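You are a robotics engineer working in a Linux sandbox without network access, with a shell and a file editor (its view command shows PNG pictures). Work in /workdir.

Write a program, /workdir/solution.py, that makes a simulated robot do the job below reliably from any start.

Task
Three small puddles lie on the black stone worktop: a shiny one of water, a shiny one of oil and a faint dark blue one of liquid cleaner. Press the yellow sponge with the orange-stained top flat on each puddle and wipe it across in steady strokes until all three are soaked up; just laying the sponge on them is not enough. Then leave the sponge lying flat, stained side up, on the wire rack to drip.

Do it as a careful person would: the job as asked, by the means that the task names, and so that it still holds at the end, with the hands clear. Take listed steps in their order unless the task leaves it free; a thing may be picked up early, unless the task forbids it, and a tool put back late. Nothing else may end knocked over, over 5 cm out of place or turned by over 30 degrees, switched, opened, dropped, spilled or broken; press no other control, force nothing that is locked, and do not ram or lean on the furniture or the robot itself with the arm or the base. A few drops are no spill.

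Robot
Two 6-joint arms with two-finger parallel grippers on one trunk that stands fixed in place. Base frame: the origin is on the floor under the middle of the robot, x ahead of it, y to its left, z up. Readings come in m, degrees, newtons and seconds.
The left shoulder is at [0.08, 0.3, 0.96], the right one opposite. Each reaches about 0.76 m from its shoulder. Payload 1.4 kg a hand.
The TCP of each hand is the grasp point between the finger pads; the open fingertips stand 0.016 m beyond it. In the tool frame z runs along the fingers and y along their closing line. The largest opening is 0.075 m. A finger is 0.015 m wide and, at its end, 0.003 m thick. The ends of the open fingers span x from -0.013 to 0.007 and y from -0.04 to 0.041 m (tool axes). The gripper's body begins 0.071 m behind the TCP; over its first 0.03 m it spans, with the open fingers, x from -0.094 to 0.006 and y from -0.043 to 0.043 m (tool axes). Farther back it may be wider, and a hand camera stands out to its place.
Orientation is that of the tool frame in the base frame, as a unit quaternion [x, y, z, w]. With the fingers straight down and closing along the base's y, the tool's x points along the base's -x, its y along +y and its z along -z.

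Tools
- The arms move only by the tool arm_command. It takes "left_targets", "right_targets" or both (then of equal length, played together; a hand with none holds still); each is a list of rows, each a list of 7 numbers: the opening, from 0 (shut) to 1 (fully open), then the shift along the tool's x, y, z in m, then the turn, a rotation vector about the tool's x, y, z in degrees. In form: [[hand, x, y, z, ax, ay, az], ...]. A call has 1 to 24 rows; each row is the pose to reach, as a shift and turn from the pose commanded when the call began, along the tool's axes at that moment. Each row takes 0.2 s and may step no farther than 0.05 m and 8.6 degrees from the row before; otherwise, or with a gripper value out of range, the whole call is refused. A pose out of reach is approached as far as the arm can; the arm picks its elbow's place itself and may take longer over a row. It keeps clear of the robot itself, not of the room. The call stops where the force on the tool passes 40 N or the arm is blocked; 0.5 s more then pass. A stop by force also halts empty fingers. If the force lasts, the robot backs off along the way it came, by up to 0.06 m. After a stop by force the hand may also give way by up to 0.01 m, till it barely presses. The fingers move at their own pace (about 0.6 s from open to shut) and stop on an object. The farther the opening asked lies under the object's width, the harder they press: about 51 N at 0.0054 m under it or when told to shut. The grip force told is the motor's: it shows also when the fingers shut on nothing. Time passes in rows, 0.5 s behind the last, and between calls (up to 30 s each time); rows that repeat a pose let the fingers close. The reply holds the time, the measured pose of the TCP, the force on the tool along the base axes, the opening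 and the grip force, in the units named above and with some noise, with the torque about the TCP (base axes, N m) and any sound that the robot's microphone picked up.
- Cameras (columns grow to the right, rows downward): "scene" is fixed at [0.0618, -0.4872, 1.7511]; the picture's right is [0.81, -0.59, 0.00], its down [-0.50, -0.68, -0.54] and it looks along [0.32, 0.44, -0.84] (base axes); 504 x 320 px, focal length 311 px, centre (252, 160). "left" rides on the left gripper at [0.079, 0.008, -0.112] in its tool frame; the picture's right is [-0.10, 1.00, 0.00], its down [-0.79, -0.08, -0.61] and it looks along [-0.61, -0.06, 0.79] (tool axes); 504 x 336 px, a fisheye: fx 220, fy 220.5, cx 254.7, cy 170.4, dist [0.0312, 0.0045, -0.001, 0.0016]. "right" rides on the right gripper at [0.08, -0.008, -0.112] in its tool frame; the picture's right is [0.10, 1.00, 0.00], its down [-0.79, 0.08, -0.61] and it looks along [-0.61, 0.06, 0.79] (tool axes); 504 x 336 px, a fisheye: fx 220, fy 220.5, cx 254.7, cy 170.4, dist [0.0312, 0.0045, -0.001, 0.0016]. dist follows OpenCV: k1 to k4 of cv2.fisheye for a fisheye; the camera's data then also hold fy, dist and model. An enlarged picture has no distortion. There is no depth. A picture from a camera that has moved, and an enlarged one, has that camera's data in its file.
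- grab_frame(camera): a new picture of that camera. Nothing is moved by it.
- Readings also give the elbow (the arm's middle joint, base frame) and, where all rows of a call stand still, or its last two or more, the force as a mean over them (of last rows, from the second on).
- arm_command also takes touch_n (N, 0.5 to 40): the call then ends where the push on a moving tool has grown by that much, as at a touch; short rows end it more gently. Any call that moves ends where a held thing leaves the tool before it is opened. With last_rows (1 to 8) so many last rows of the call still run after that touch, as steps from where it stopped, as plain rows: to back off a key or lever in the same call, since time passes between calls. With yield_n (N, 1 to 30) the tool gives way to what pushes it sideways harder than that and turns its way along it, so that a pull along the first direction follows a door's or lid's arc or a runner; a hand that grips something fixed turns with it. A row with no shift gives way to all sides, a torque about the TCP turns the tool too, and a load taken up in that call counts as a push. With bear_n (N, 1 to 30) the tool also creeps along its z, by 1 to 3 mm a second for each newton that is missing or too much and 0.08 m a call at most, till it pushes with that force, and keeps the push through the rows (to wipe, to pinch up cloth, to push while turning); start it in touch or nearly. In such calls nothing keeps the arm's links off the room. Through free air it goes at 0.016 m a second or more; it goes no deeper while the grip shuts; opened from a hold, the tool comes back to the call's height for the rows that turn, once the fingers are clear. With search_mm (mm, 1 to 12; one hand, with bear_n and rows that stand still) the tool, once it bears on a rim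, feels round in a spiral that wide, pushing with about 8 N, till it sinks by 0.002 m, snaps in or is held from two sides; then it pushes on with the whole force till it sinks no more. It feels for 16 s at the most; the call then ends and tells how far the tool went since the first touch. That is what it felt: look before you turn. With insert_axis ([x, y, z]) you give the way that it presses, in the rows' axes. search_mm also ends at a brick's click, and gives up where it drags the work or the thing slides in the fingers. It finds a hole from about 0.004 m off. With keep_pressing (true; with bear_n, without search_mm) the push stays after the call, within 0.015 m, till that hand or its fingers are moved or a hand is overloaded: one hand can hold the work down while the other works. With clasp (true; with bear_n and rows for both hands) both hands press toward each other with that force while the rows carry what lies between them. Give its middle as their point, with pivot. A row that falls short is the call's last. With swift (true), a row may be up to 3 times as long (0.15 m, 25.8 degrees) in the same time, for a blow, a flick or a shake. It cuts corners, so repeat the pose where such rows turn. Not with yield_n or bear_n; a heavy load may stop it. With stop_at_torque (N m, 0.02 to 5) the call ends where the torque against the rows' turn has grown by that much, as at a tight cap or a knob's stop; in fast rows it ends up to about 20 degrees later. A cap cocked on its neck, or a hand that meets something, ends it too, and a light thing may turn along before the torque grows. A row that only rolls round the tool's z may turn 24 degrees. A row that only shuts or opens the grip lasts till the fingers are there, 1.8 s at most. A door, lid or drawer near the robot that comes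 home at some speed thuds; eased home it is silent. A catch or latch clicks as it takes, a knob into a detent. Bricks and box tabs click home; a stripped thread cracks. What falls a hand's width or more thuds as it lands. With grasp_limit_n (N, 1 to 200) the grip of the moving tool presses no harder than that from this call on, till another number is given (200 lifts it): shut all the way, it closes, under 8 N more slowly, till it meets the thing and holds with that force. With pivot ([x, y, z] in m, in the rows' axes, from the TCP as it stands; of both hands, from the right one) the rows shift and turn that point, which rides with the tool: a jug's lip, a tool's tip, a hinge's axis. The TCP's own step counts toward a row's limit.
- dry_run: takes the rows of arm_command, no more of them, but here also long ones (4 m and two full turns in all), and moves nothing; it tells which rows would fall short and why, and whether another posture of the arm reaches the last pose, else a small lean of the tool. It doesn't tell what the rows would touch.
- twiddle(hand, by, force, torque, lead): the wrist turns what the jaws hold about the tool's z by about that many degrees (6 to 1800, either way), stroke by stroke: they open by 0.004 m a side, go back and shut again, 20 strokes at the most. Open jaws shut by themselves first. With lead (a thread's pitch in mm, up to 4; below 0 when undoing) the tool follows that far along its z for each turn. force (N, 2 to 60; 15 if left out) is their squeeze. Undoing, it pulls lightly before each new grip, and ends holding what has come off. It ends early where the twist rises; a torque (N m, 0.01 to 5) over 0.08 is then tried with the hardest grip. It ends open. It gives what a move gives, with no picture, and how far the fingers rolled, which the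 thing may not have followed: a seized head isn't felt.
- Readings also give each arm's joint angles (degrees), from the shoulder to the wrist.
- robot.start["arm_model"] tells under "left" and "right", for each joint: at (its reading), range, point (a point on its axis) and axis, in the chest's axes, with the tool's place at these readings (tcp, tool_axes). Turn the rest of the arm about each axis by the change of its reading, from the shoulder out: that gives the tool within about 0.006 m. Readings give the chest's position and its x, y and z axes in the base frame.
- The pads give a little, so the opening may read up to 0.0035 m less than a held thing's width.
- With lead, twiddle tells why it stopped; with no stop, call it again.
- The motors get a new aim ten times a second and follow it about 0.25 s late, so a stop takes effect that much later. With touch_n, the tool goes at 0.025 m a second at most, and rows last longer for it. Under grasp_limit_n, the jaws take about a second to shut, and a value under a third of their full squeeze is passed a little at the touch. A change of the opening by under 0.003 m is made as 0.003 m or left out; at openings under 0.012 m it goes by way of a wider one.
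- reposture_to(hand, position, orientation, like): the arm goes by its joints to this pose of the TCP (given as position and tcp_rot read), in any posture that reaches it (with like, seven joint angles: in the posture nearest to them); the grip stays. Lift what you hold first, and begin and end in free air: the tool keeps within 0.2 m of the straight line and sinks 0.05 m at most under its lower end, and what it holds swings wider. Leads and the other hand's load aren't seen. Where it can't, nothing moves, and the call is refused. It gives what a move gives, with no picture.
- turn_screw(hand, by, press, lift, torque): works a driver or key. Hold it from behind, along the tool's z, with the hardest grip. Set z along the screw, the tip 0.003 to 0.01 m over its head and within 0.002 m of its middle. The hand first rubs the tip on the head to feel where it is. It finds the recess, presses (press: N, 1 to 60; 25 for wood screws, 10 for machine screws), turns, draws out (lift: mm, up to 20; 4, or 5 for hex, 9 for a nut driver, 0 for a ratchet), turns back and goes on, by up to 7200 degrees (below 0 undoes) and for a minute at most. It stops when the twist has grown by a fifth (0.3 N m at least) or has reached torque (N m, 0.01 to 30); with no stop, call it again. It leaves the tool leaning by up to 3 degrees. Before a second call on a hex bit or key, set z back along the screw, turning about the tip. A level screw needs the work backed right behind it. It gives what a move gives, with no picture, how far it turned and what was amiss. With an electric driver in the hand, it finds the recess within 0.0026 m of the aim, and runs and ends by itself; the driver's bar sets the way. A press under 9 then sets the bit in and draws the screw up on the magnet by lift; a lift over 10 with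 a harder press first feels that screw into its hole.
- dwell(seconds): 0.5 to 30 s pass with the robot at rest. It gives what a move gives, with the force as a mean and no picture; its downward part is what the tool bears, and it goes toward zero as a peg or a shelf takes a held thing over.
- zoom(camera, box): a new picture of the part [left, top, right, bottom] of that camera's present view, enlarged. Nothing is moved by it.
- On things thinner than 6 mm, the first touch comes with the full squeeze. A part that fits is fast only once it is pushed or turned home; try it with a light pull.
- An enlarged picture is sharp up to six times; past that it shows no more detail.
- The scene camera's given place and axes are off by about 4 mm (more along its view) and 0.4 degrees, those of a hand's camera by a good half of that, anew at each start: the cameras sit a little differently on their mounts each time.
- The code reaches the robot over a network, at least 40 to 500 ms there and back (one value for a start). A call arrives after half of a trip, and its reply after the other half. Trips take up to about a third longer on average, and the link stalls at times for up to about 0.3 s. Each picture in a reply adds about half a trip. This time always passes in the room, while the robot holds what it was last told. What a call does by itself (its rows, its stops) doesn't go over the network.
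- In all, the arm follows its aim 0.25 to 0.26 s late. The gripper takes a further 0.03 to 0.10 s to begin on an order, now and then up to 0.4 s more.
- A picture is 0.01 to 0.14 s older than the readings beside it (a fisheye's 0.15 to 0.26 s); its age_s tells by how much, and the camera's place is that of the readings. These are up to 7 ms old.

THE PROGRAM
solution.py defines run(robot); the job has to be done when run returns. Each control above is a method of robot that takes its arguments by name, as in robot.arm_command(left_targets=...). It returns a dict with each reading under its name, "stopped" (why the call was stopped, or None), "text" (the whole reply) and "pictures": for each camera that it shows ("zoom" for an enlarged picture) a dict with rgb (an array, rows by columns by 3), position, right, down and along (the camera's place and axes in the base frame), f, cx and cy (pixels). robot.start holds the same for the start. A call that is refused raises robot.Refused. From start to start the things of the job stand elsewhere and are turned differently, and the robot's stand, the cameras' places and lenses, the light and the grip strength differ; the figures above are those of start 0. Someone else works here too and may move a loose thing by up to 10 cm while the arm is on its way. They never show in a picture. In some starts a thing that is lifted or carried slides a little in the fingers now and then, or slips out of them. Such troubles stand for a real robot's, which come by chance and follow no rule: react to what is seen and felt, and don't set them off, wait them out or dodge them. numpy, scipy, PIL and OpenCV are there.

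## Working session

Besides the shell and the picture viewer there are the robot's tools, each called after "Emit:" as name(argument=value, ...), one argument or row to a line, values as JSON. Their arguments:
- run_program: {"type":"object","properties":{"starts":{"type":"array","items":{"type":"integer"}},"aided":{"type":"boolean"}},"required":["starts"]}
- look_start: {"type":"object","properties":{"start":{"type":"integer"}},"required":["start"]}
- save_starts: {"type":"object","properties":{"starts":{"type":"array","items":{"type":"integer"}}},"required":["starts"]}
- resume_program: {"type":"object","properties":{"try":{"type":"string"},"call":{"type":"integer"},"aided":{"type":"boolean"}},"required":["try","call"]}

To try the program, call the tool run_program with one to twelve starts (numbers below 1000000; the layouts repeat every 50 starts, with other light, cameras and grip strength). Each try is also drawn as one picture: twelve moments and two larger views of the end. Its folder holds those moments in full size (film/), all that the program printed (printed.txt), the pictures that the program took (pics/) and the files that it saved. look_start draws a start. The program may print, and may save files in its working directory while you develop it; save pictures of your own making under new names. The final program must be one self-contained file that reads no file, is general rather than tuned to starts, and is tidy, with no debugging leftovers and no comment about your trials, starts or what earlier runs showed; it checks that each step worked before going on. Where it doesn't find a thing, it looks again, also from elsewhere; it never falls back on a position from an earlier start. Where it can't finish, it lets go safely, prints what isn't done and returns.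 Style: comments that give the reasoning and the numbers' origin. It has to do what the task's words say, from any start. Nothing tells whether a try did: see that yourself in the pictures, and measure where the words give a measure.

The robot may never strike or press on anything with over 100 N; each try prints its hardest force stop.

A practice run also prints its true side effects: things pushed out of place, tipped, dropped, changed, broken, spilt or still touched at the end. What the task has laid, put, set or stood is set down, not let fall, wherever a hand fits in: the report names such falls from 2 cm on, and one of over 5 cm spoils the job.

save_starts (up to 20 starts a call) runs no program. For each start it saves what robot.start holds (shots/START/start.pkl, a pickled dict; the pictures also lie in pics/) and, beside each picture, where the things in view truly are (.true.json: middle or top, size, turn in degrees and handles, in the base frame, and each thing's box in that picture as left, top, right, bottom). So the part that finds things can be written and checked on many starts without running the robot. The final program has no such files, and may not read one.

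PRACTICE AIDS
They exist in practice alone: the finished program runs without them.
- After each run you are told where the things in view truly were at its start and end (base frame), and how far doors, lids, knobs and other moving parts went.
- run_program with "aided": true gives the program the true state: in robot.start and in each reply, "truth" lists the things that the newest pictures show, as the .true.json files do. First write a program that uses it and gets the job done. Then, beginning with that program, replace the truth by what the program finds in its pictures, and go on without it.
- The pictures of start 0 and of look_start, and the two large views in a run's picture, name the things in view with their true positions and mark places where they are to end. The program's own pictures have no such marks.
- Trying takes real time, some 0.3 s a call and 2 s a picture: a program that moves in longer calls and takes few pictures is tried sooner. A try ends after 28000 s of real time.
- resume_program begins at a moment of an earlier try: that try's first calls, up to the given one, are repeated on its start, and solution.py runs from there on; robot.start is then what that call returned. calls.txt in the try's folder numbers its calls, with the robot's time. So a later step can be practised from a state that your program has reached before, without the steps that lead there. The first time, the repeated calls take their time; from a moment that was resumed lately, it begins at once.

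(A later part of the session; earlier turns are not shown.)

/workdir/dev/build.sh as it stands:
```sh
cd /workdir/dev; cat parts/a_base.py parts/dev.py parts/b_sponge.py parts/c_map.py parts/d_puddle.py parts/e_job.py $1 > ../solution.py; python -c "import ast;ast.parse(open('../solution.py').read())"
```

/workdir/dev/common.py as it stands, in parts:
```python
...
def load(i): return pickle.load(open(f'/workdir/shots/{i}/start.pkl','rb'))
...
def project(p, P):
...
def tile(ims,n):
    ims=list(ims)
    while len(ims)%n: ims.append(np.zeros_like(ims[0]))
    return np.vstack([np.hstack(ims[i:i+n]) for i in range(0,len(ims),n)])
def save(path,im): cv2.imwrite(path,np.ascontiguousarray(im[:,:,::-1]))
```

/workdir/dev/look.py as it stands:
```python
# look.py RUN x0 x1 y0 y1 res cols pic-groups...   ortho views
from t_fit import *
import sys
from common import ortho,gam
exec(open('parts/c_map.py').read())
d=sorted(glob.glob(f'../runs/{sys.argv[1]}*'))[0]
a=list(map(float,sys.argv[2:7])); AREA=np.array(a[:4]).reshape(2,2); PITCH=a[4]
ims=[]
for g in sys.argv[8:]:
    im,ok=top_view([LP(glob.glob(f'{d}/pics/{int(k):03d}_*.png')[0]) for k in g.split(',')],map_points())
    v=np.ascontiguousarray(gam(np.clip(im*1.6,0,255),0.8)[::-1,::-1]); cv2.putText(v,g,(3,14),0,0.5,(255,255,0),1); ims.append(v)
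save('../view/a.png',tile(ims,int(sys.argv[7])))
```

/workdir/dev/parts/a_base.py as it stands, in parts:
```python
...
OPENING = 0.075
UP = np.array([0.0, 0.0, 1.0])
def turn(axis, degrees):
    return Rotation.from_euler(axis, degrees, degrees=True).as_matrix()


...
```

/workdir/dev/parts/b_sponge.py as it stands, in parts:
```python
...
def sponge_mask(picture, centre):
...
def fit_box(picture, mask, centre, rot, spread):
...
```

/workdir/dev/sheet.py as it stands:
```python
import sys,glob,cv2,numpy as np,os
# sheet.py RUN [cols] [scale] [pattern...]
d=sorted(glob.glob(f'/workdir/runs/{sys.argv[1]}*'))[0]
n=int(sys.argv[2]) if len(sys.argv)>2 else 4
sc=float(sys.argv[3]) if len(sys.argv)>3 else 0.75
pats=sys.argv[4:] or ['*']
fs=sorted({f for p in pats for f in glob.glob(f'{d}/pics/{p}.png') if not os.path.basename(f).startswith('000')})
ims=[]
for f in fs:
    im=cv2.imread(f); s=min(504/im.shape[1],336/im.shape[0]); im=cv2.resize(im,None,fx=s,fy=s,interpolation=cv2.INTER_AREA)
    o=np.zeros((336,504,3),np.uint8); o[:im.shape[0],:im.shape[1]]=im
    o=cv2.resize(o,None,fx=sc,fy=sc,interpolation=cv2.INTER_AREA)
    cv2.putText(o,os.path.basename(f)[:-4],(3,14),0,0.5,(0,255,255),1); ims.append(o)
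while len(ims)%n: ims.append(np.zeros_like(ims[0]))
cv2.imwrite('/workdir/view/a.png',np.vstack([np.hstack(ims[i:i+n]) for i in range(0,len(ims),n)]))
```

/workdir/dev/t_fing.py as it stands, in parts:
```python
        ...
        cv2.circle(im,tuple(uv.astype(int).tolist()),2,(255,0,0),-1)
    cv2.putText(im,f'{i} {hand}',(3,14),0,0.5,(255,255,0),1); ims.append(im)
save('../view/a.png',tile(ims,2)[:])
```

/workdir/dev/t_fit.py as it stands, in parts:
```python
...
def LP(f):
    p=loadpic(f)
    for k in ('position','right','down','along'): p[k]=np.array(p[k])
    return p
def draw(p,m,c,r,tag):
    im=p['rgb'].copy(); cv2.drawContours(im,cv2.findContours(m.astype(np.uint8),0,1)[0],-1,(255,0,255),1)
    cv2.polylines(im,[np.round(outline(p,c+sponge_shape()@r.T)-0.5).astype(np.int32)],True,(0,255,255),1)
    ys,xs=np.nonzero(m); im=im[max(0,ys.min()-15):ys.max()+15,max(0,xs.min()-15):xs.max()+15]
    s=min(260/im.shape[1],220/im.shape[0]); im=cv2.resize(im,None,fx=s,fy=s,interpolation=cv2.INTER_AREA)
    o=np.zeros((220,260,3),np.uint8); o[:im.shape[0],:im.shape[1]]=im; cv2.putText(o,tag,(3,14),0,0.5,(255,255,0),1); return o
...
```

View /workdir/view/a.png

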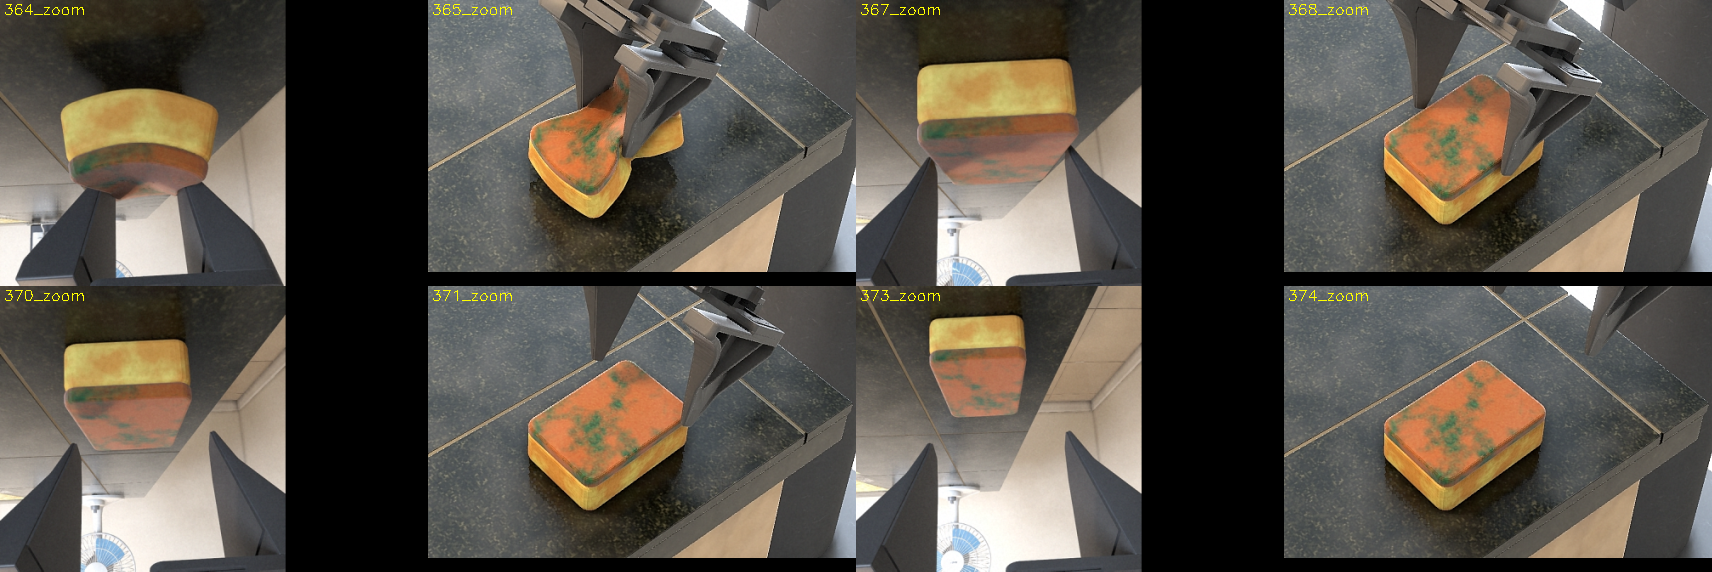

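```bash
cd /workdir/dev; sed -n 228,244p ../runs/014_start40/log.txt | cut -c1-170; python - <<'E'
import json,glob
for f in sorted(glob.glob('../runs/014_start40/pics/3[0-5]*true.json')):
    T=json.load(open(f))['things']; print(f[-22:],[(t['top'],t['yaw']) for t in T if t['name']=='drying rack' and 'top' in t])
E
ls ../runs/014_start40/pics/3[1-4]*.png | sed 's/.*\///' | tr '\n' ' '; python sheet.py 014_start40 4 0.85 '320_*' '32[5-9]_scene' '33[0-9]_scene' '33[4-8]_left' '33[5-9]_zoom' '34[0-7]_scene' '347_*'
```

```text
  r t=425.9 p=[0.424, -0.237, 1.093] off=[5, 0, -7] rot=[0, 0, 0] tilt=24 hd=15 F=[0.4, 0.7, 1.5] w=0.075 gf=0.0
aligned [1.7406, -0.7003, 3.1519] -0.07739999890327454 -0.025200000032782555
remains {'water': [0, 0], 'oil': [0, 343], 'cleaner': [0, 0]}
  r t=432.7 p=[0.16, -0.562, 1.035] off=[4, 1, -5] rot=[0, 0, 0] tilt=12 hd=-70 F=[0.7, -1.3, 0.1] w=0.075 gf=0.1
scene fit [0.6249, -0.048, 0.9183] 28.6607 1.0 ([0.626, -0.033, 0.917], 28.9, 0.932)
take left [34, 36, 38, 40, 42, 44, 46] None
drag [0.6249, -0.048, 0.9183] 28.6607 [0.5249, -0.048, 0.9183] -1.3393
  l t=439.0 p=[0.295, 0.152, 1.036] off=[-4, -1, -4] rot=[0, 0, 0] tilt=12 hd=-32 F=[-4.0, 2.7, -2.7] w=0.0301 gf=0.0
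  l t=441.8 p=[0.55, -0.003, 0.997] off=[-2, 2, -2] rot=[0, 0, 0] tilt=52 hd=-24 F=[-6.1, 4.6, -1.4] w=0.0301 gf=0.0
hand fit [0.001, 0.0095, 0.0014] [-0.8532, 2.7397, 0.6794] 0.9667
  l t=444.2 p=[0.612, -0.039, 0.968] off=[-1, -6, 3] rot=[0, -1, 0] tilt=53 hd=-24 F=[-12.7, 6.6, -4.1] w=0.0301 gf=0.0
  l t=446.2 p=[0.618, -0.043, 0.945] off=[6, -11, 15] rot=[-2, -2, 0] tilt=55 hd=-24 F=[7.3, -5.0, 3.9] w=0.0301 gf=0.6
  l t=450.1 p=[0.534, -0.037, 0.947] off=[17, -10, 17] rot=[-2, -5, 1] tilt=57 hd=-53 F=[6.8, -4.5, 2.5] w=0.0301 gf=0.2
  l t=451.8 p=[0.519, -0.028, 0.984] off=[1, -1, -17] rot=[1, 1, 0] tilt=51 hd=-54 F=[3.0, -2.7, -2.6] w=0.0301 gf=0.1
  l t=457.4 p=[0.226, 0.522, 1.038] off=[4, -2, -2] rot=[0, 0, 0] tilt=12 hd=54 F=[-1.1, 0.1, -1.5] w=0.0301 gf=0.2
  l t=458.9 p=[0.158, 0.559, 1.04] off=[3, -4, 0] rot=[0, 0, 0] tilt=12 hd=70 F=[-0.5, -3.9, -1.1] w=0.0301 gf=0.1
scene fit [0.5429, -0.0542, 0.9181] -10.6251 1.0 ([0.546, -0.038, 0.917], -11.6, 0.932)
311_right.png 312_zoom.png 313_zoom.png 315_scene.png 316_zoom.png 317_scene.png 320_left.png 321_zoom.png 329_scene.png 330_zoom.png 331_scene.png 334_left.png 335_zoom.png 337_left.png 338_zoom.png 344_scene.png 346_scene.png 347_left.png 
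```

View /workdir/view/a.png

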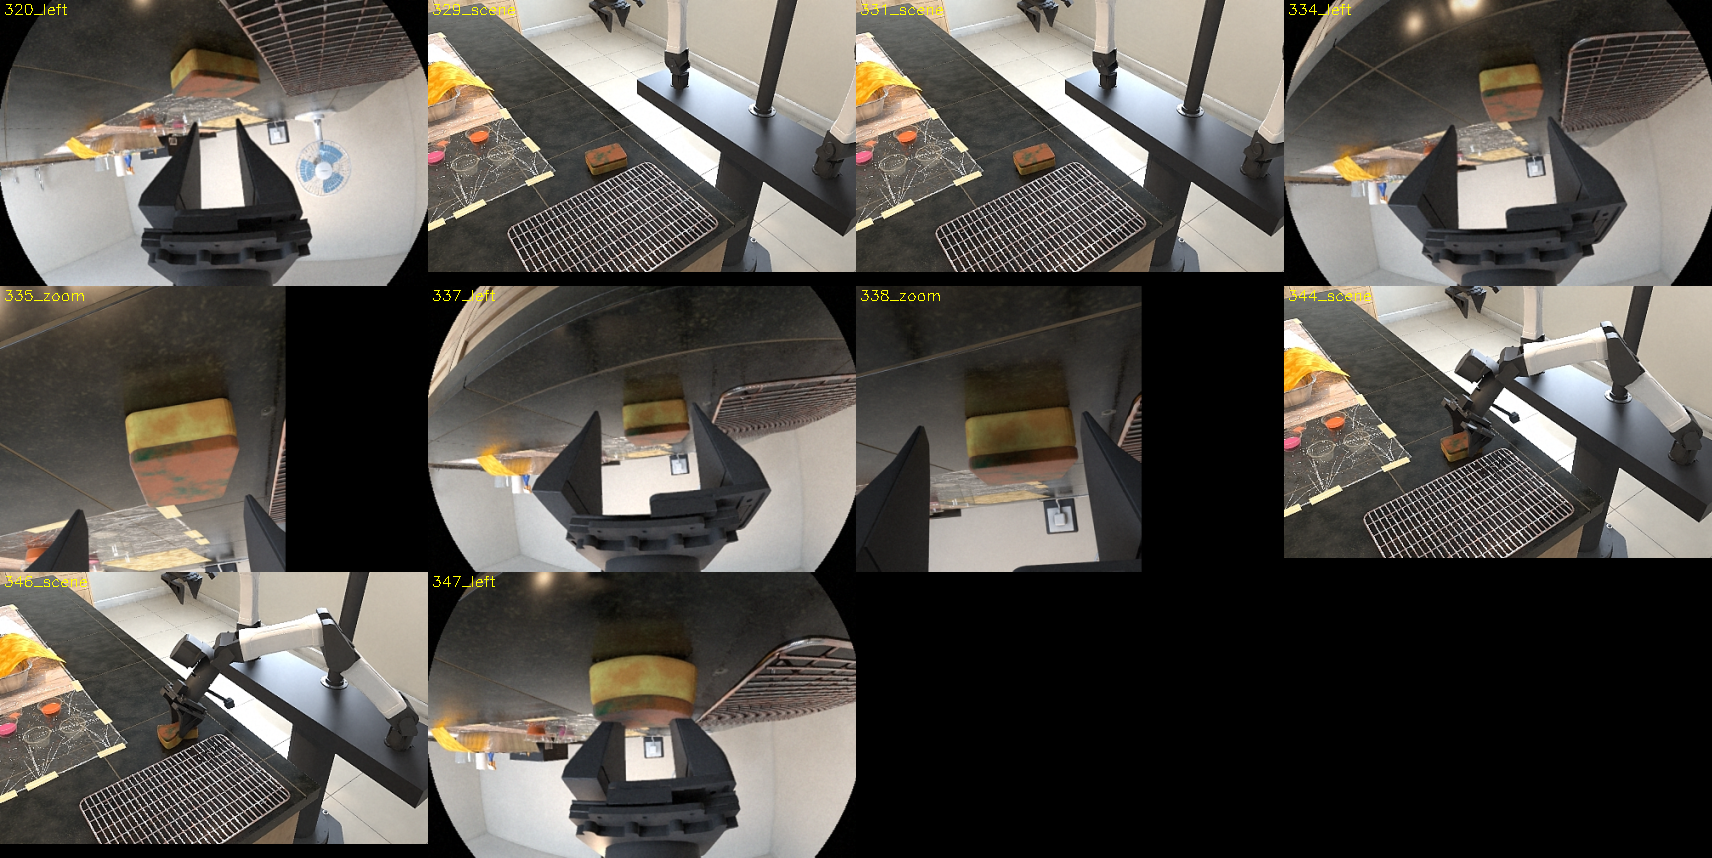

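```bash
cd /workdir/dev; python look.py 014_start27 0.33 0.80 -0.40 0.10 0.0012 4 4,5,6,7,8,9 18,19 24,25 32,33; cp ../view/a.png ../view/b.png;  ls ../runs/014_start40/pics/*zoom.png | sed 's/.*\///; s/_zoom.png//' | tr '\n' ' '; ls ../runs/014_start40/pics/*right.png | sed 's/.*\///; s/_right.png//' | tr '\n' ' '
```

```text
007 008 009 010 011 012 015 021 022 026 032 043 049 052 070 170 171 172 173 174 175 179 184 185 188 193 196 229 230 231 232 233 234 237 242 243 246 251 254 299 300 301 302 303 304 307 312 313 316 321 330 335 338 356 357 358 359 360 361 364 367 000 020 031 048 051 063 072 183 192 195 207 241 250 253 264 311 
```

View /workdir/view/b.png

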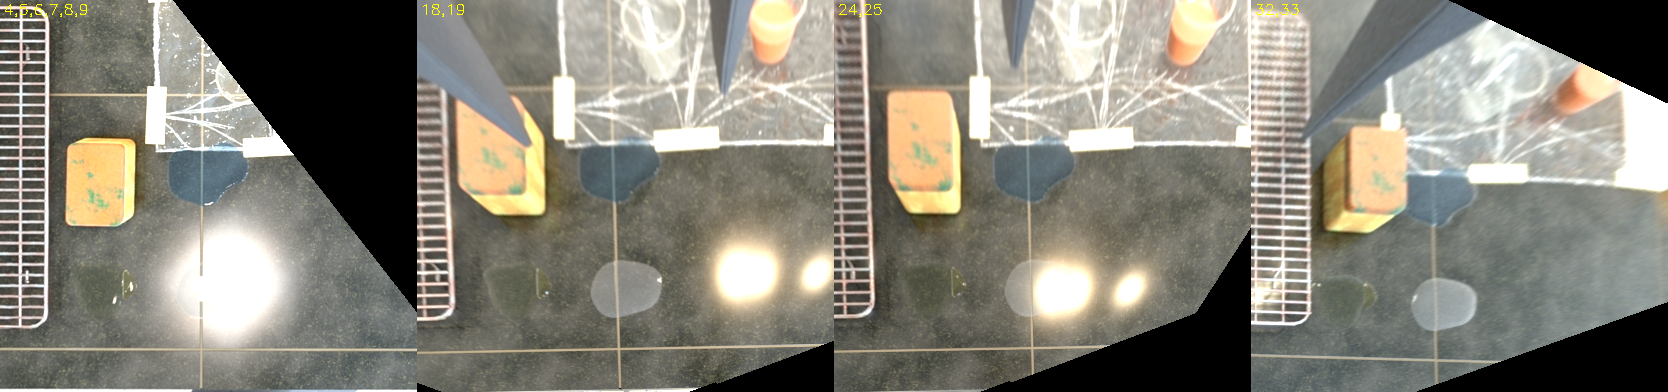

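```bash
cd /workdir/dev; python look.py 014_start40 0.40 0.72 -0.26 0.04 0.0008 4 7,8,9,10,11,12 170,171,172,173,174,175 229,230,231,232,233,234 299,300,301,302,303,304 21,22 184,185 242,243 312,313
```

```text
(no output)
```

View /workdir/view/a.png

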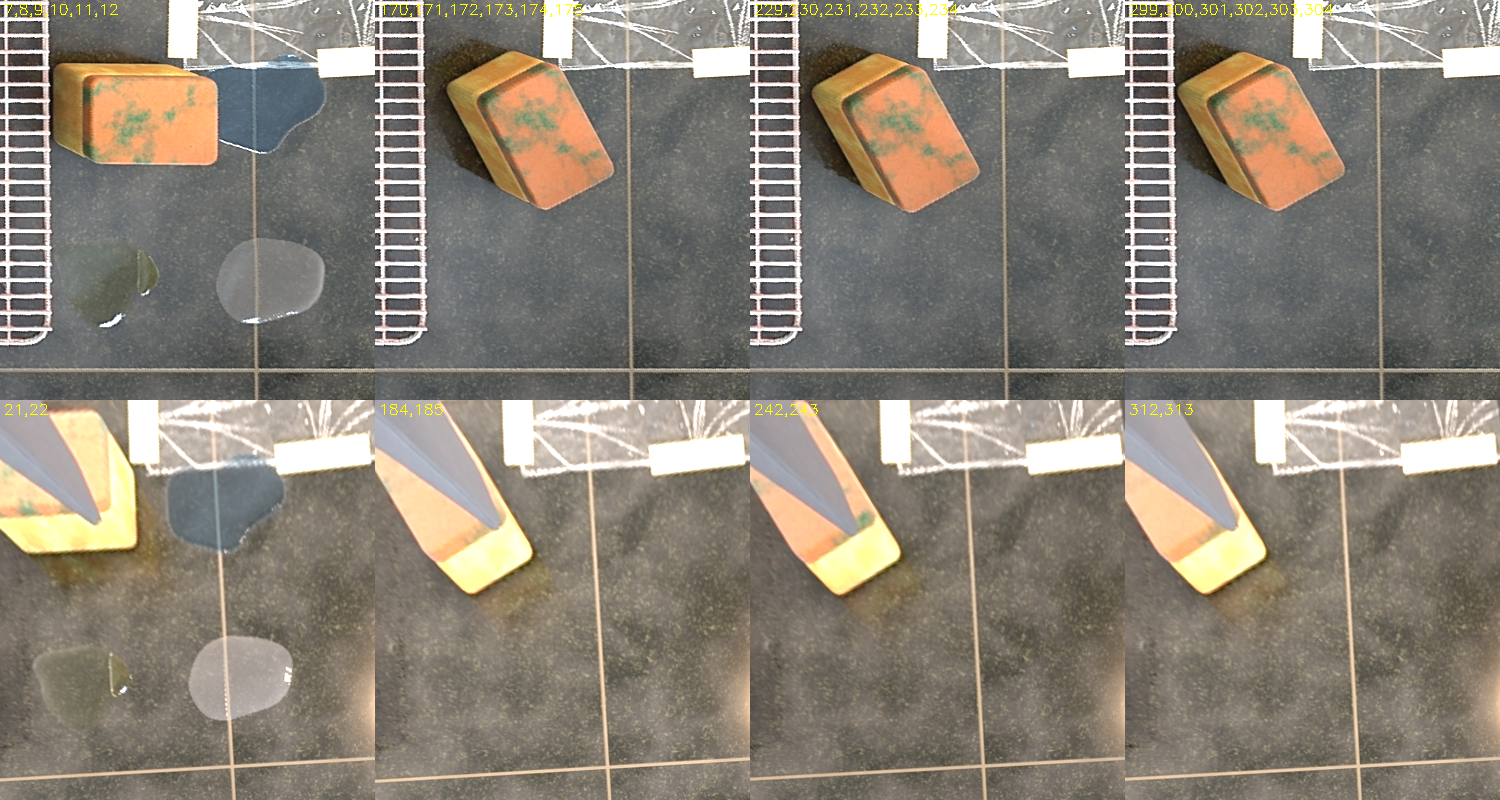

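```bash
cd /workdir/dev; ls ../runs/014_start45/pics/*zoom.png | sed 's/.*\///; s/_zoom.png//' | tr '\n' ' '; L=$(ls ../runs/014_start45/pics/*zoom.png | sed 's/.*\///; s/_zoom.png//' | tail -7 | head -6 | tr '\n' ',' | sed 's/,$//'); F=$(ls ../runs/014_start45/pics/*zoom.png | sed 's/.*\///; s/_zoom.png//' | head -6 | tr '\n' ',' | sed 's/,$//'); python look.py 014_start45 0.38 0.86 -0.26 0.40 0.0008 2 $F $L; grep -B12 -A3 SLIPPED ../runs/014_start45/log.txt | cut -c1-200 | tail -22
```

```text
007 008 009 010 011 012 015 021 022 026 032 041 047 050 070 076 079 095 185 186 187 188 189 190 193 198 199 202 207 216 221 224 241 242 243 244 245 246 249 252 257 260 279 280 281 282 283 284 287   r t=67.7 p=[0.498, -0.13, 0.951] off=[0, 3, -6] rot=[0, 1, 1] tilt=45 hd=1 F=[6.6, 3.8, 0.3] w=0.0327 gf=1.5
SLIPPED None ([0.544, -0.122, 0.922], 42.7, 0.943)
  r t=69.7 p=[0.498, -0.13, 0.951] off=[-1, 3, -7] rot=[0, 1, 1] tilt=46 hd=0 F=[3.7, 2.2, 0.7] w=0.0745 gf=0.0
  r t=71.7 p=[0.44, -0.132, 1.02] off=[1, 0, -7] rot=[0, 1, 1] tilt=45 hd=0 F=[-0.1, -1.2, -1.8] w=0.0745 gf=0.2
  r t=77.0 p=[0.159, -0.564, 1.037] off=[4, -1, -3] rot=[0, 0, 1] tilt=12 hd=-69 F=[-0.9, 4.3, -3.4] w=0.0745 gf=0.0
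--
hand fit [-0.0008, 0.0086, 0.0002] [1.7265, 1.945, -1.1764] 0.9833
  l t=274.4 p=[0.464, -0.048, 0.948] off=[1, -1, 2] rot=[0, 0, 0] tilt=42 hd=-28 F=[2.4, -2.7, 1.5] w=0.0749 gf=0.0
hand fit [0.0015, -0.0, -0.0007] [2.1554, 2.0959, -0.4175] 0.95
  l t=276.2 p=[0.465, -0.047, 0.933] off=[0, 0, 9] rot=[-1, 0, 0] tilt=42 hd=-27 F=[-0.7, -0.6, 2.1] w=0.0749 gf=0.1
  l t=277.3 p=[0.464, -0.048, 0.924] off=[0, 0, 7] rot=[0, 0, 0] tilt=42 hd=-27 F=[0.2, -0.1, 0.7] w=0.0749 gf=0.0
  l t=278.9 p=[0.497, -0.065, 0.922] off=[-1, 0, 3] rot=[0, 0, 0] tilt=42 hd=-27 F=[-5.3, 3.7, -2.3] w=0.0749 gf=0.0
  l t=280.0 p=[0.499, -0.066, 0.926] off=[0, -1, 3] rot=[0, 0, 0] tilt=43 hd=-27 F=[-4.3, 3.4, -1.3] w=0.0749 gf=0.0
  l t=281.7 p=[0.531, -0.083, 0.926] off=[-1, -1, 4] rot=[0, 0, 0] tilt=42 hd=-27 F=[-7.3, 4.5, -1.2] w=0.0749 gf=0.0
entered [-0.0005, -0.0008, 0.0006] ([0.53, -0.087, 0.917], -27.1, 0.932)
  l t=283.8 p=[0.533, -0.084, 0.929] off=[1, -3, 7] rot=[-1, -1, 0] tilt=43 hd=-27 F=[-3.8, 2.2, 0.5] w=0.0342 gf=8.0
gripped 0.0342 8.0 [-0.0002, 0.0078, 0.0001] ([0.531, -0.089, 0.918], -26.9, 0.935)
  l t=285.9 p=[0.53, -0.082, 0.954] off=[-2, -1, -4] rot=[0, 0, 0] tilt=42 hd=-27 F=[-3.5, 3.1, -1.2] w=0.0342 gf=8.1 STOP stopped in row 3 (left hand): the held thing left the tool; the commanded pos
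SLIPPED stopped in row 3 (left hand): the held thing left the tool; the commanded pose is now the measured one ([0.529, -0.086, 0.94], -26.3, 0.959)
  l t=288.0 p=[0.529, -0.082, 0.954] off=[0, 0, 0] rot=[0, 0, 0] tilt=42 hd=-27 F=[-3.2, 2.6, -1.5] w=0.0749 gf=0.0
  l t=290.1 p=[0.479, -0.055, 1.016] off=[3, 0, -8] rot=[0, 0, 0] tilt=41 hd=-27 F=[0.4, 0.2, -0.9] w=0.0749 gf=0.1
  l t=295.6 p=[0.224, 0.52, 1.038] off=[-1, -2, -2] rot=[0, 0, 0] tilt=12 hd=53 F=[0.3, -0.4, 0.6] w=0.0749 gf=0.0
```

View /workdir/view/a.png

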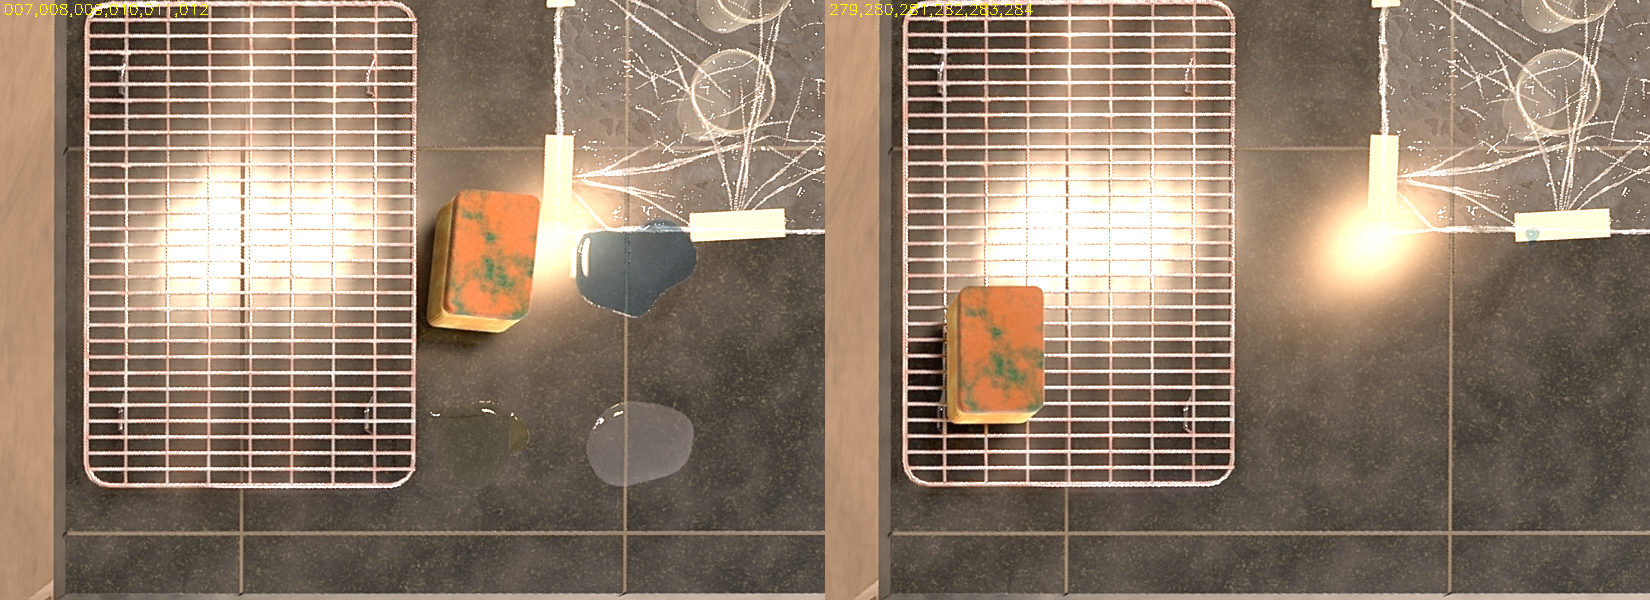

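```bash
cd /workdir/dev; grep -A26 -m1 'gripped 0.0354 9.8' ../runs/014_start40/log.txt | cut -c1-150; python sheet.py 014_start40 3 1 '070_*' '072_*' '063_*'
```

```text
gripped 0.0354 9.8 [0.0018, 0.0218, -0.0016] ([0.621, -0.048, 0.918], 28.7, 0.935)
  r t=82.5 p=[0.62, -0.048, 0.952] off=[0, 0, 7] rot=[0, -1, 0] tilt=42 hd=32 F=[-10.8, -4.0, -2.5] w=0.0354 gf=9.3
  r t=84.5 p=[0.492, -0.064, 0.937] off=[2, 0, -5] rot=[0, 1, 0] tilt=39 hd=3 F=[6.7, 4.1, 1.5] w=0.0354 gf=9.7
  r t=85.8 p=[0.493, -0.064, 0.924] off=[3, 1, 4] rot=[0, 0, 0] tilt=40 hd=3 F=[4.2, 3.0, 4.8] w=0.0356 gf=9.9
  r t=87.5 p=[0.493, -0.064, 0.923] off=[4, 0, 4] rot=[0, -1, 0] tilt=41 hd=3 F=[1.9, 2.3, 3.6] w=0.0356 gf=10.0
  r t=90.6 p=[0.447, -0.056, 0.922] off=[30, 8, 2] rot=[4, -7, -2] tilt=53 hd=1 F=[4.8, 1.5, 5.0] w=0.0356 gf=10.5
([0.454, -0.06, 0.919], 0.0, 0.941)
  r t=93.7 p=[0.424, -0.062, 0.925] off=[8, 1, -24] rot=[1, -2, 0] tilt=42 hd=3 F=[-2.7, -2.2, -0.3] w=0.0354 gf=9.9
  r t=94.8 p=[0.419, -0.066, 0.928] off=[2, -3, -14] rot=[-1, 0, 0] tilt=40 hd=3 F=[-0.4, -1.0, -2.7] w=0.0354 gf=9.6
  r t=96.4 p=[0.491, -0.047, 0.933] off=[1, -1, -9] rot=[0, 0, 0] tilt=40 hd=3 F=[-6.7, -4.8, -0.9] w=0.0354 gf=8.8
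  r t=97.7 p=[0.495, -0.045, 0.924] off=[5, 2, 4] rot=[1, -1, 0] tilt=41 hd=3 F=[0.6, 1.3, 4.4] w=0.0356 gf=10.5
  r t=99.4 p=[0.495, -0.044, 0.923] off=[5, 2, 3] rot=[1, -2, 0] tilt=42 hd=3 F=[0.1, 2.0, 4.8] w=0.0356 gf=9.6
  r t=102.5 p=[0.449, -0.037, 0.922] off=[32, 9, 2] rot=[4, -7, -2] tilt=53 hd=1 F=[7.7, 3.9, 4.8] w=0.0356 gf=10.7
  r t=104.0 p=[0.424, -0.045, 0.926] off=[8, 2, -23] rot=[1, -2, 0] tilt=42 hd=3 F=[-2.0, -2.4, 0.0] w=0.0354 gf=10.0
  r t=105.0 p=[0.42, -0.048, 0.928] off=[3, -2, -14] rot=[-1, 0, 0] tilt=40 hd=3 F=[-1.9, -2.4, -1.4] w=0.0354 gf=9.1
  r t=106.7 p=[0.492, -0.029, 0.932] off=[3, 1, -10] rot=[0, 0, 0] tilt=40 hd=2 F=[-6.0, -4.6, -1.9] w=0.0354 gf=9.2
  r t=108.0 p=[0.496, -0.027, 0.924] off=[6, 3, 4] rot=[1, -2, 0] tilt=42 hd=3 F=[0.9, 0.7, 4.5] w=0.0354 gf=9.7
  r t=109.6 p=[0.496, -0.026, 0.923] off=[6, 3, 4] rot=[1, -2, 0] tilt=42 hd=2 F=[-0.5, 0.4, 4.6] w=0.0356 gf=10.4
  r t=112.7 p=[0.449, -0.021, 0.922] off=[32, 9, 2] rot=[4, -7, -2] tilt=53 hd=1 F=[5.6, 1.8, 5.9] w=0.0356 gf=10.4
  r t=114.2 p=[0.426, -0.026, 0.926] off=[9, 3, -23] rot=[1, -2, 0] tilt=42 hd=3 F=[-1.7, -3.4, -0.6] w=0.0354 gf=9.3
  r t=115.3 p=[0.422, -0.03, 0.929] off=[5, -1, -13] rot=[0, 0, 0] tilt=40 hd=3 F=[-4.5, -3.0, -2.1] w=0.0354 gf=9.4
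  r t=116.9 p=[0.493, -0.012, 0.933] off=[3, 0, -10] rot=[0, 0, 0] tilt=40 hd=3 F=[-8.4, -7.5, -1.9] w=0.0354 gf=9.0
  r t=118.2 p=[0.498, -0.01, 0.924] off=[8, 3, 4] rot=[1, -1, 0] tilt=41 hd=3 F=[2.2, 3.4, 5.0] w=0.0356 gf=10.7
  r t=119.9 p=[0.498, -0.009, 0.922] off=[8, 3, 3] rot=[1, -1, 0] tilt=41 hd=2 F=[1.0, 2.0, 4.5] w=0.0356 gf=10.6
  r t=123.0 p=[0.449, -0.004, 0.922] off=[32, 8, 3] rot=[4, -6, -2] tilt=52 hd=1 F=[6.2, 2.7, 4.9] w=0.0356 gf=10.3
  r t=124.4 p=[0.424, -0.011, 0.927] off=[7, 1, -22] rot=[0, -1, 0] tilt=41 hd=3 F=[-3.6, -4.8, -0.8] w=0.0354 gf=9.6
  r t=125.5 p=[0.421, -0.013, 0.932] off=[4, -1, -11] rot=[0, 0, 0] tilt=40 hd=3 F=[-5.6, -7.1, -2.7] w=0.0354 gf=9.6
```

View /workdir/view/a.png

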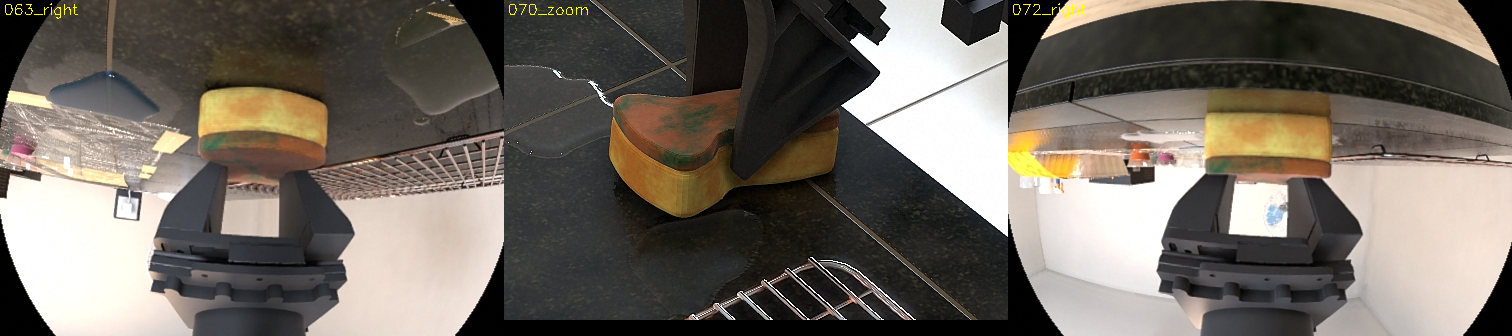

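```bash
cd /workdir/dev; grep -E ' (8[4-9]|9[0-4])\.[0-9] s' ../runs/014_start40/calls.txt; cat > x3.py <<'E'


def run(robot):
    r=robot.start
    R=Rotation.from_quat(r['right_tcp_rot']).as_matrix()
    press=dict(bear_n=3, insert_axis=(R.T @ -UP).tolist())
    o=0.034/0.075
    r=robot.arm_command(right_targets=[[o,0,0,0,0,0,0]]*4,**press); print(r['text'][:1500]); print([k for k in r if k not in robot.start])
    r=robot.arm_command(right_targets=[[o,*(R.T@[-0.008*k,0,0]),0,min(k*2.3,7),0] for k in range(1,13)],**press); print(r['text'][:500])
E
sh build.sh x3.py
```

```text
54 84.5 s arm_command
55 85.8 s arm_command
56 87.5 s arm_command
57 90.6 s arm_command
58 90.9 s zoom
59 91.5 s grab_frame
60 92.0 s grab_frame
61 93.7 s arm_command
62 94.8 s arm_command
```

Emit:
resume_program(
  try="014_start40",
  call=55,
  aided=true,
)

```text
start 40: the program ran to its end; ended at 91 s after 2 calls; force stops 0; side effects: sponge is still touched; picture: runs/018_start40/film.png
truly, at the start (base frame, m): sponge middle [0.639, -0.033, 0.917]; drying rack top [0.65, 0.16, 0.918], turned 0.0 degrees; drying rack middle [0.65, 0.16, 0.909], turned 0.0 degrees; top left island unit drawer middle [0.617, -0.04, 0.769], slid to 0.0 (shut 0.0, open 0.475)
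truly, at the end (base frame, m): sponge middle [0.426, -0.06, 0.917]; drying rack top [0.65, 0.16, 0.918], turned 0.0 degrees; top left island unit drawer middle [0.617, -0.04, 0.769], slid to 0.0 (shut 0.0, open 0.475); drying rack middle [0.65, 0.16, 0.909], turned 0.0 degrees; second left island unit drawer middle [0.617, -0.04, 0.628], slid to 0.0 (shut 0.0, open 0.475); empty portion cup middle [0.76, -0.205, 0.917], turned -90.0 degrees
truly, parts that move: top left island unit drawer slides from 0 (shut) to 475 (open) mm: 0 at the start, 0 to 0 on the way, 0 at the end; second left island unit drawer slides from 0 (shut) to 475 (open) mm: 0 at the start, 0 to 0 on the way, 0 at the end; third left island unit drawer slides from 0 (shut) to 475 (open) mm: 0 at the start, 0 to 0 on the way, 0 at the end
clock: 87.5
left_position: [0.1567, 0.5597, 1.0376]
left_tcp_rot: [-0.57, 0.815, 0.062, 0.085]
left_wrist_force: [0.5, -0.4, -0.6]
left_mean force: [-0.06, -0.76, -0.38]
left_moment: [-0.04, 0.01, 0.0]
left_grip_width: 0.075
left_gripper_force: 0.0
left_joint angles: [-69.5, 1.0, 0.0, 89.5, 77.5, 90.3, 0.4]
left_elbow: [0.069, 0.323, 1.2241]
right_position: [0.4934, -0.0639, 0.9231]
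right_tcp_rot: [-0.028, 0.937, 0.002, 0.347]
right_wrist_force: [2.0, 1.2, 3.8]
right_mean force: [2.9, 1.95, 4.35]
right_moment: [-0.03, 0.12, 0.03]
right_grip_width: 0.0356
right_gripper_force: 10.7
right_joint angles: [33.2, 26.9, 0.0, 90.2, 26.8, 109.7, 23.3]
right_elbow: [0.177, -0.224, 1.1959]
right joints allow a turn about the tool's z of: [90.0, -140.0]
chest position: [-0.0001, -0.0001, 0.96]
chest axes: [[1.0, 0.0, 0.0001], [0.0, 1.0, 0.0], [-0.0001, 0.0, 1.0]]
['left_mean force', 'right_mean force']
clock: 90.8
left_position: [0.1567, 0.5598, 1.0377]
left_tcp_rot: [-0.57, 0.815, 0.062, 0.085]
left_wrist_force: [-0.3, -0.9, 0.0]
left_moment: [-0.01, -0.01, 0.02]
left_grip_width: 0.075
left_gripper_force: 0.0
left_joint angles: [-69.5, 1.0, 0.0, 89.5, 77.5, 90.3, 0.4]
left_elbow: [0.069, 0.323, 1.2241]
right_position: [0.4188, -0.0558, 0.9217]
right_tcp_rot: [-0.01, 0.942, 0.015, 0.334]
right_wrist_force: [5.1, 2.2, 4.4]
right_moment: [-0.04, 0.04, 0.06]
right_grip_width: 0.0356
right_gripper
```

```bash
cd /workdir/dev; cat > t_fing2.py <<'E'
from t_fit import *
from common import load
import sys
ims=[]
ys=np.arange(-0.055,0.055,0.00025); zs=np.arange(0.025,-0.04,-0.00025)
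Z,Y=np.meshgrid(zs,ys,indexing='ij')
for i in (27,45,0,5):
  s=load(i)
  for hand in ('right','left'):
    p=s['pictures'][hand]; R=Rotation.from_quat(s[hand+'_tcp_rot']).as_matrix(); t=np.array(s[hand+'_position'])
    for k in ('position','right','down','along'): p[k]=np.array(p[k])
    X=-0.005-0.55*(0.016-Z)
    uv=(project(p,t+np.stack([X,Y,Z],-1)@R.T)-0.5).astype(np.float32)
    im=cv2.remap(p['rgb'],uv,None,cv2.INTER_CUBIC); im=(255*(im/255.)**0.6).astype(np.uint8)
    for y in (-0.0375,0.0375): im[::4,int(round((y+0.055)/0.00025))]=(255,0,0)
    im[int(0.009/0.00025),::4]=(255,0,0)
    cv2.putText(im,f'{i} {hand}',(3,14),0,0.5,(255,255,0),1); ims.append(im)
save('../view/a.png',tile(ims,4)[:])
E
python t_fing2.py
```

```text
(no output)
```

View /workdir/view/a.png

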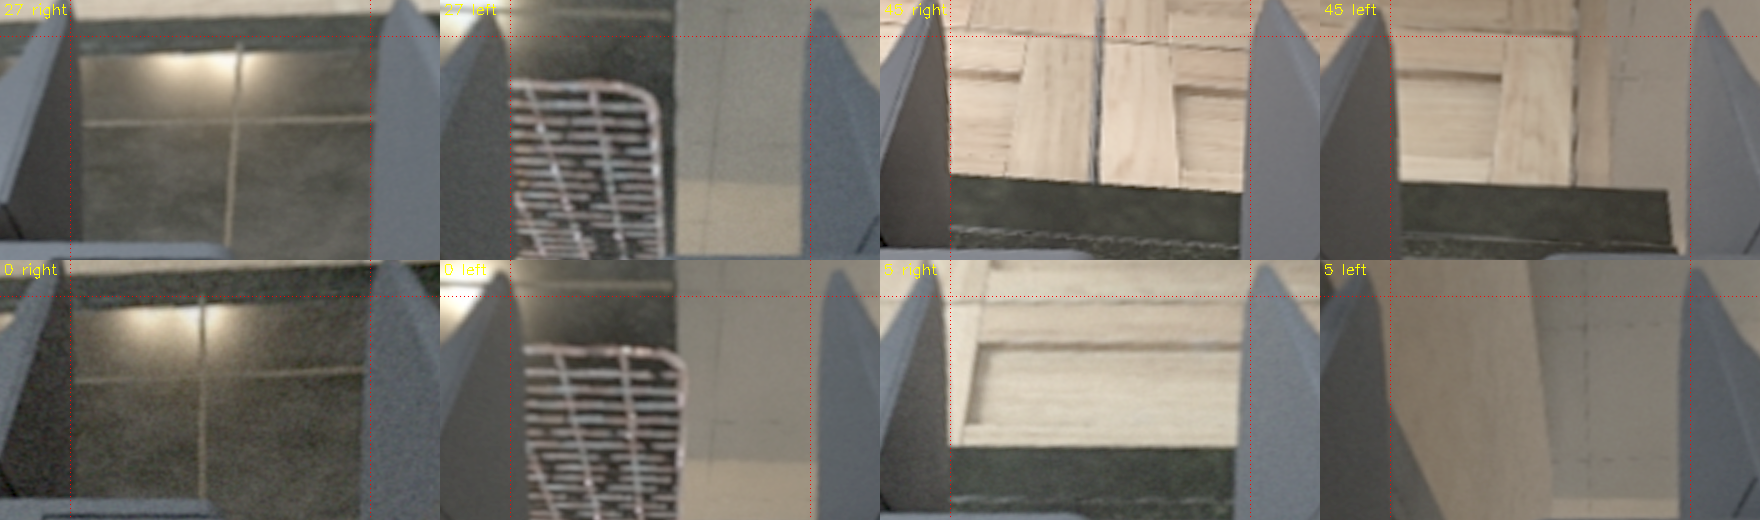

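```bash
cd /workdir/dev; cat > t_fing3.py <<'E'
from t_fit import *
from common import load
import sys,re
def finger_offset(picture, pos, rot, verbose=False):
    shifts = np.arange(-0.007, 0.0071, 0.00025)
    found = []
    for side in (-1, 1):
        z, y = np.meshgrid(np.arange(-0.03, 0.012, 0.001), side * OPENING / 2 + shifts, indexing="ij")
        pixels = project(picture, pos + np.stack([0.65 * z - 0.016, y, z], -1) @ rot.T)
        strip = cv2.remap(picture["rgb"].astype(np.float32), pixels.astype(np.float32) - 0.5, None, cv2.INTER_CUBIC)
        found.append(shifts[np.argmax(np.median(np.linalg.norm(np.gradient(strip, axis=1), axis=-1), axis=0))])
    return np.round(1000*np.array([np.mean(found),np.diff(found)[0]]),1).tolist()
for i in (27,45,40):
  s=load(i)
  for hand in ('right','left'):
    p=s['pictures'][hand]; R=Rotation.from_quat(s[hand+'_tcp_rot']).as_matrix(); t=np.array(s[hand+'_position'])
    for k in ('position','right','down','along'): p[k]=np.array(p[k])
    out=[finger_offset(p,t,R)]
    C=np.array([p['right'],p['down'],p['along']]).T
    for f in sorted(glob.glob(f'../runs/014_start{i}/pics/*_{hand}.png')):
        q=LP(f); C2=np.array([q['right'],q['down'],q['along']]).T; M=C2@C.T
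        out.append(finger_offset(q,q['position']+M@(t-p['position']),M@R))
    print(i,hand,out)
E
python t_fing3.py
```

```text
27 right [[2.1, -0.3], [1.9, -0.8], [2.0, 0.0], [2.3, -0.5], [2.1, -0.3], [2.1, -0.3], [-1.5, 4.5], [0.6, -1.8], [-4.5, 2.0], [2.3, 0.0], [2.3, 0.0], [-1.2, 2.0], [-1.0, 1.0], [2.3, -0.5], [2.3, -0.5], [2.3, -0.5], [2.3, -0.5], [2.3, -0.5], [2.3, -0.5], [2.3, -0.5], [2.3, -0.5], [2.3, -0.5], [2.3, -0.5], [2.3, -0.5], [2.3, -0.5], [2.3, -0.5], [2.3, -0.5], [2.3, -0.5], [2.3, -0.5]]
27 left [[-0.7, -2.0], [-0.7, -2.0], [-1.1, -1.8]]
45 right [[-0.6, 0.3], [-0.6, 0.3], [-0.7, 0.0], [-3.5, -7.0], [-0.6, 0.3], [-0.7, 0.0], [-5.9, 2.3], [-0.7, 0.0], [-0.7, 0.0], [1.8, -10.5], [1.8, -10.0], [-0.7, -0.5]]
45 left [[0.5, -1.5], [0.5, -1.5], [1.4, -11.3], [0.4, -1.3], [0.5, -1.5], [5.5, 3.0], [0.4, -1.3], [0.6, -1.3], [5.4, 2.8]]
40 right [[1.4, -1.3], [1.4, -1.3], [1.3, -1.5], [-5.4, 2.3], [1.0, -1.5], [1.0, -1.5], [-6.0, -1.0], [-0.2, -2.0], [1.3, -2.0], [1.1, -1.8], [1.1, -1.8], [-2.9, 5.3], [1.4, -1.3], [1.1, -1.3], [1.1, -1.8], [-6.5, 0.0], [1.4, -1.3]]
40 left [[-0.1, -0.8], [-0.1, -0.8], [-1.2, 7.5], [-0.1, -0.8], [-0.1, -0.8], [0.8, -4.0]]
```

```bash
cd /workdir/dev; cat > t_low.py <<'E'
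from t_fit import *
ims=[]
def rv(a,h): return turn('z',h)@Rotation.from_rotvec(a,degrees=True).as_matrix()
cases=[('016_start27',n,[0.5823,-0.0247,0.9213],rv([0.5,0.6,1.5],-1.2)) for n in (52,55,58,61,65,68)]+[('014_start40',338,[0.5428,-0.0416,0.9186],rv([-3.2,2,0.5],-10.6)),('017_start40',367,[0.545,0.225,0.919],rv([-3.2,2,0.5],3))]
for d,n,c,r in cases:
    p=LP(f'../runs/{d}/pics/{n:03d}_zoom.png'); c=np.array(c); m=sponge_mask(p,c)
    for sp in ([0.01,0.01,0.005,0.1,0.1,0.1],):
        c2,r2,sh=fit_box(p,m,c,r,sp); print(n,np.round(1000*(c2-c),1),round(sh,2)); ims.append(draw(p,m,c2,r2,str(n)))
save('../view/a.png',cv2.resize(tile(ims,4),None,fx=1.5,fy=1.5))
E
python t_low.py
```

```text
52 [  0.4  -1.9 -10. ] 0.6
55 [  1.6  -3.1 -10.7] 0.72
58 [  1.5  -2.9 -10.5] 0.63
61 [  2.8  -3.4 -10.5] 0.67
65 [  6.5  -2.2 -11.7] 0.55
68 [  9.   -1.6 -11.6] 0.57
338 [ 1.6  4.8 -4.2] 0.66
367 [ 2.8  2.4 -1. ] 0.98
```

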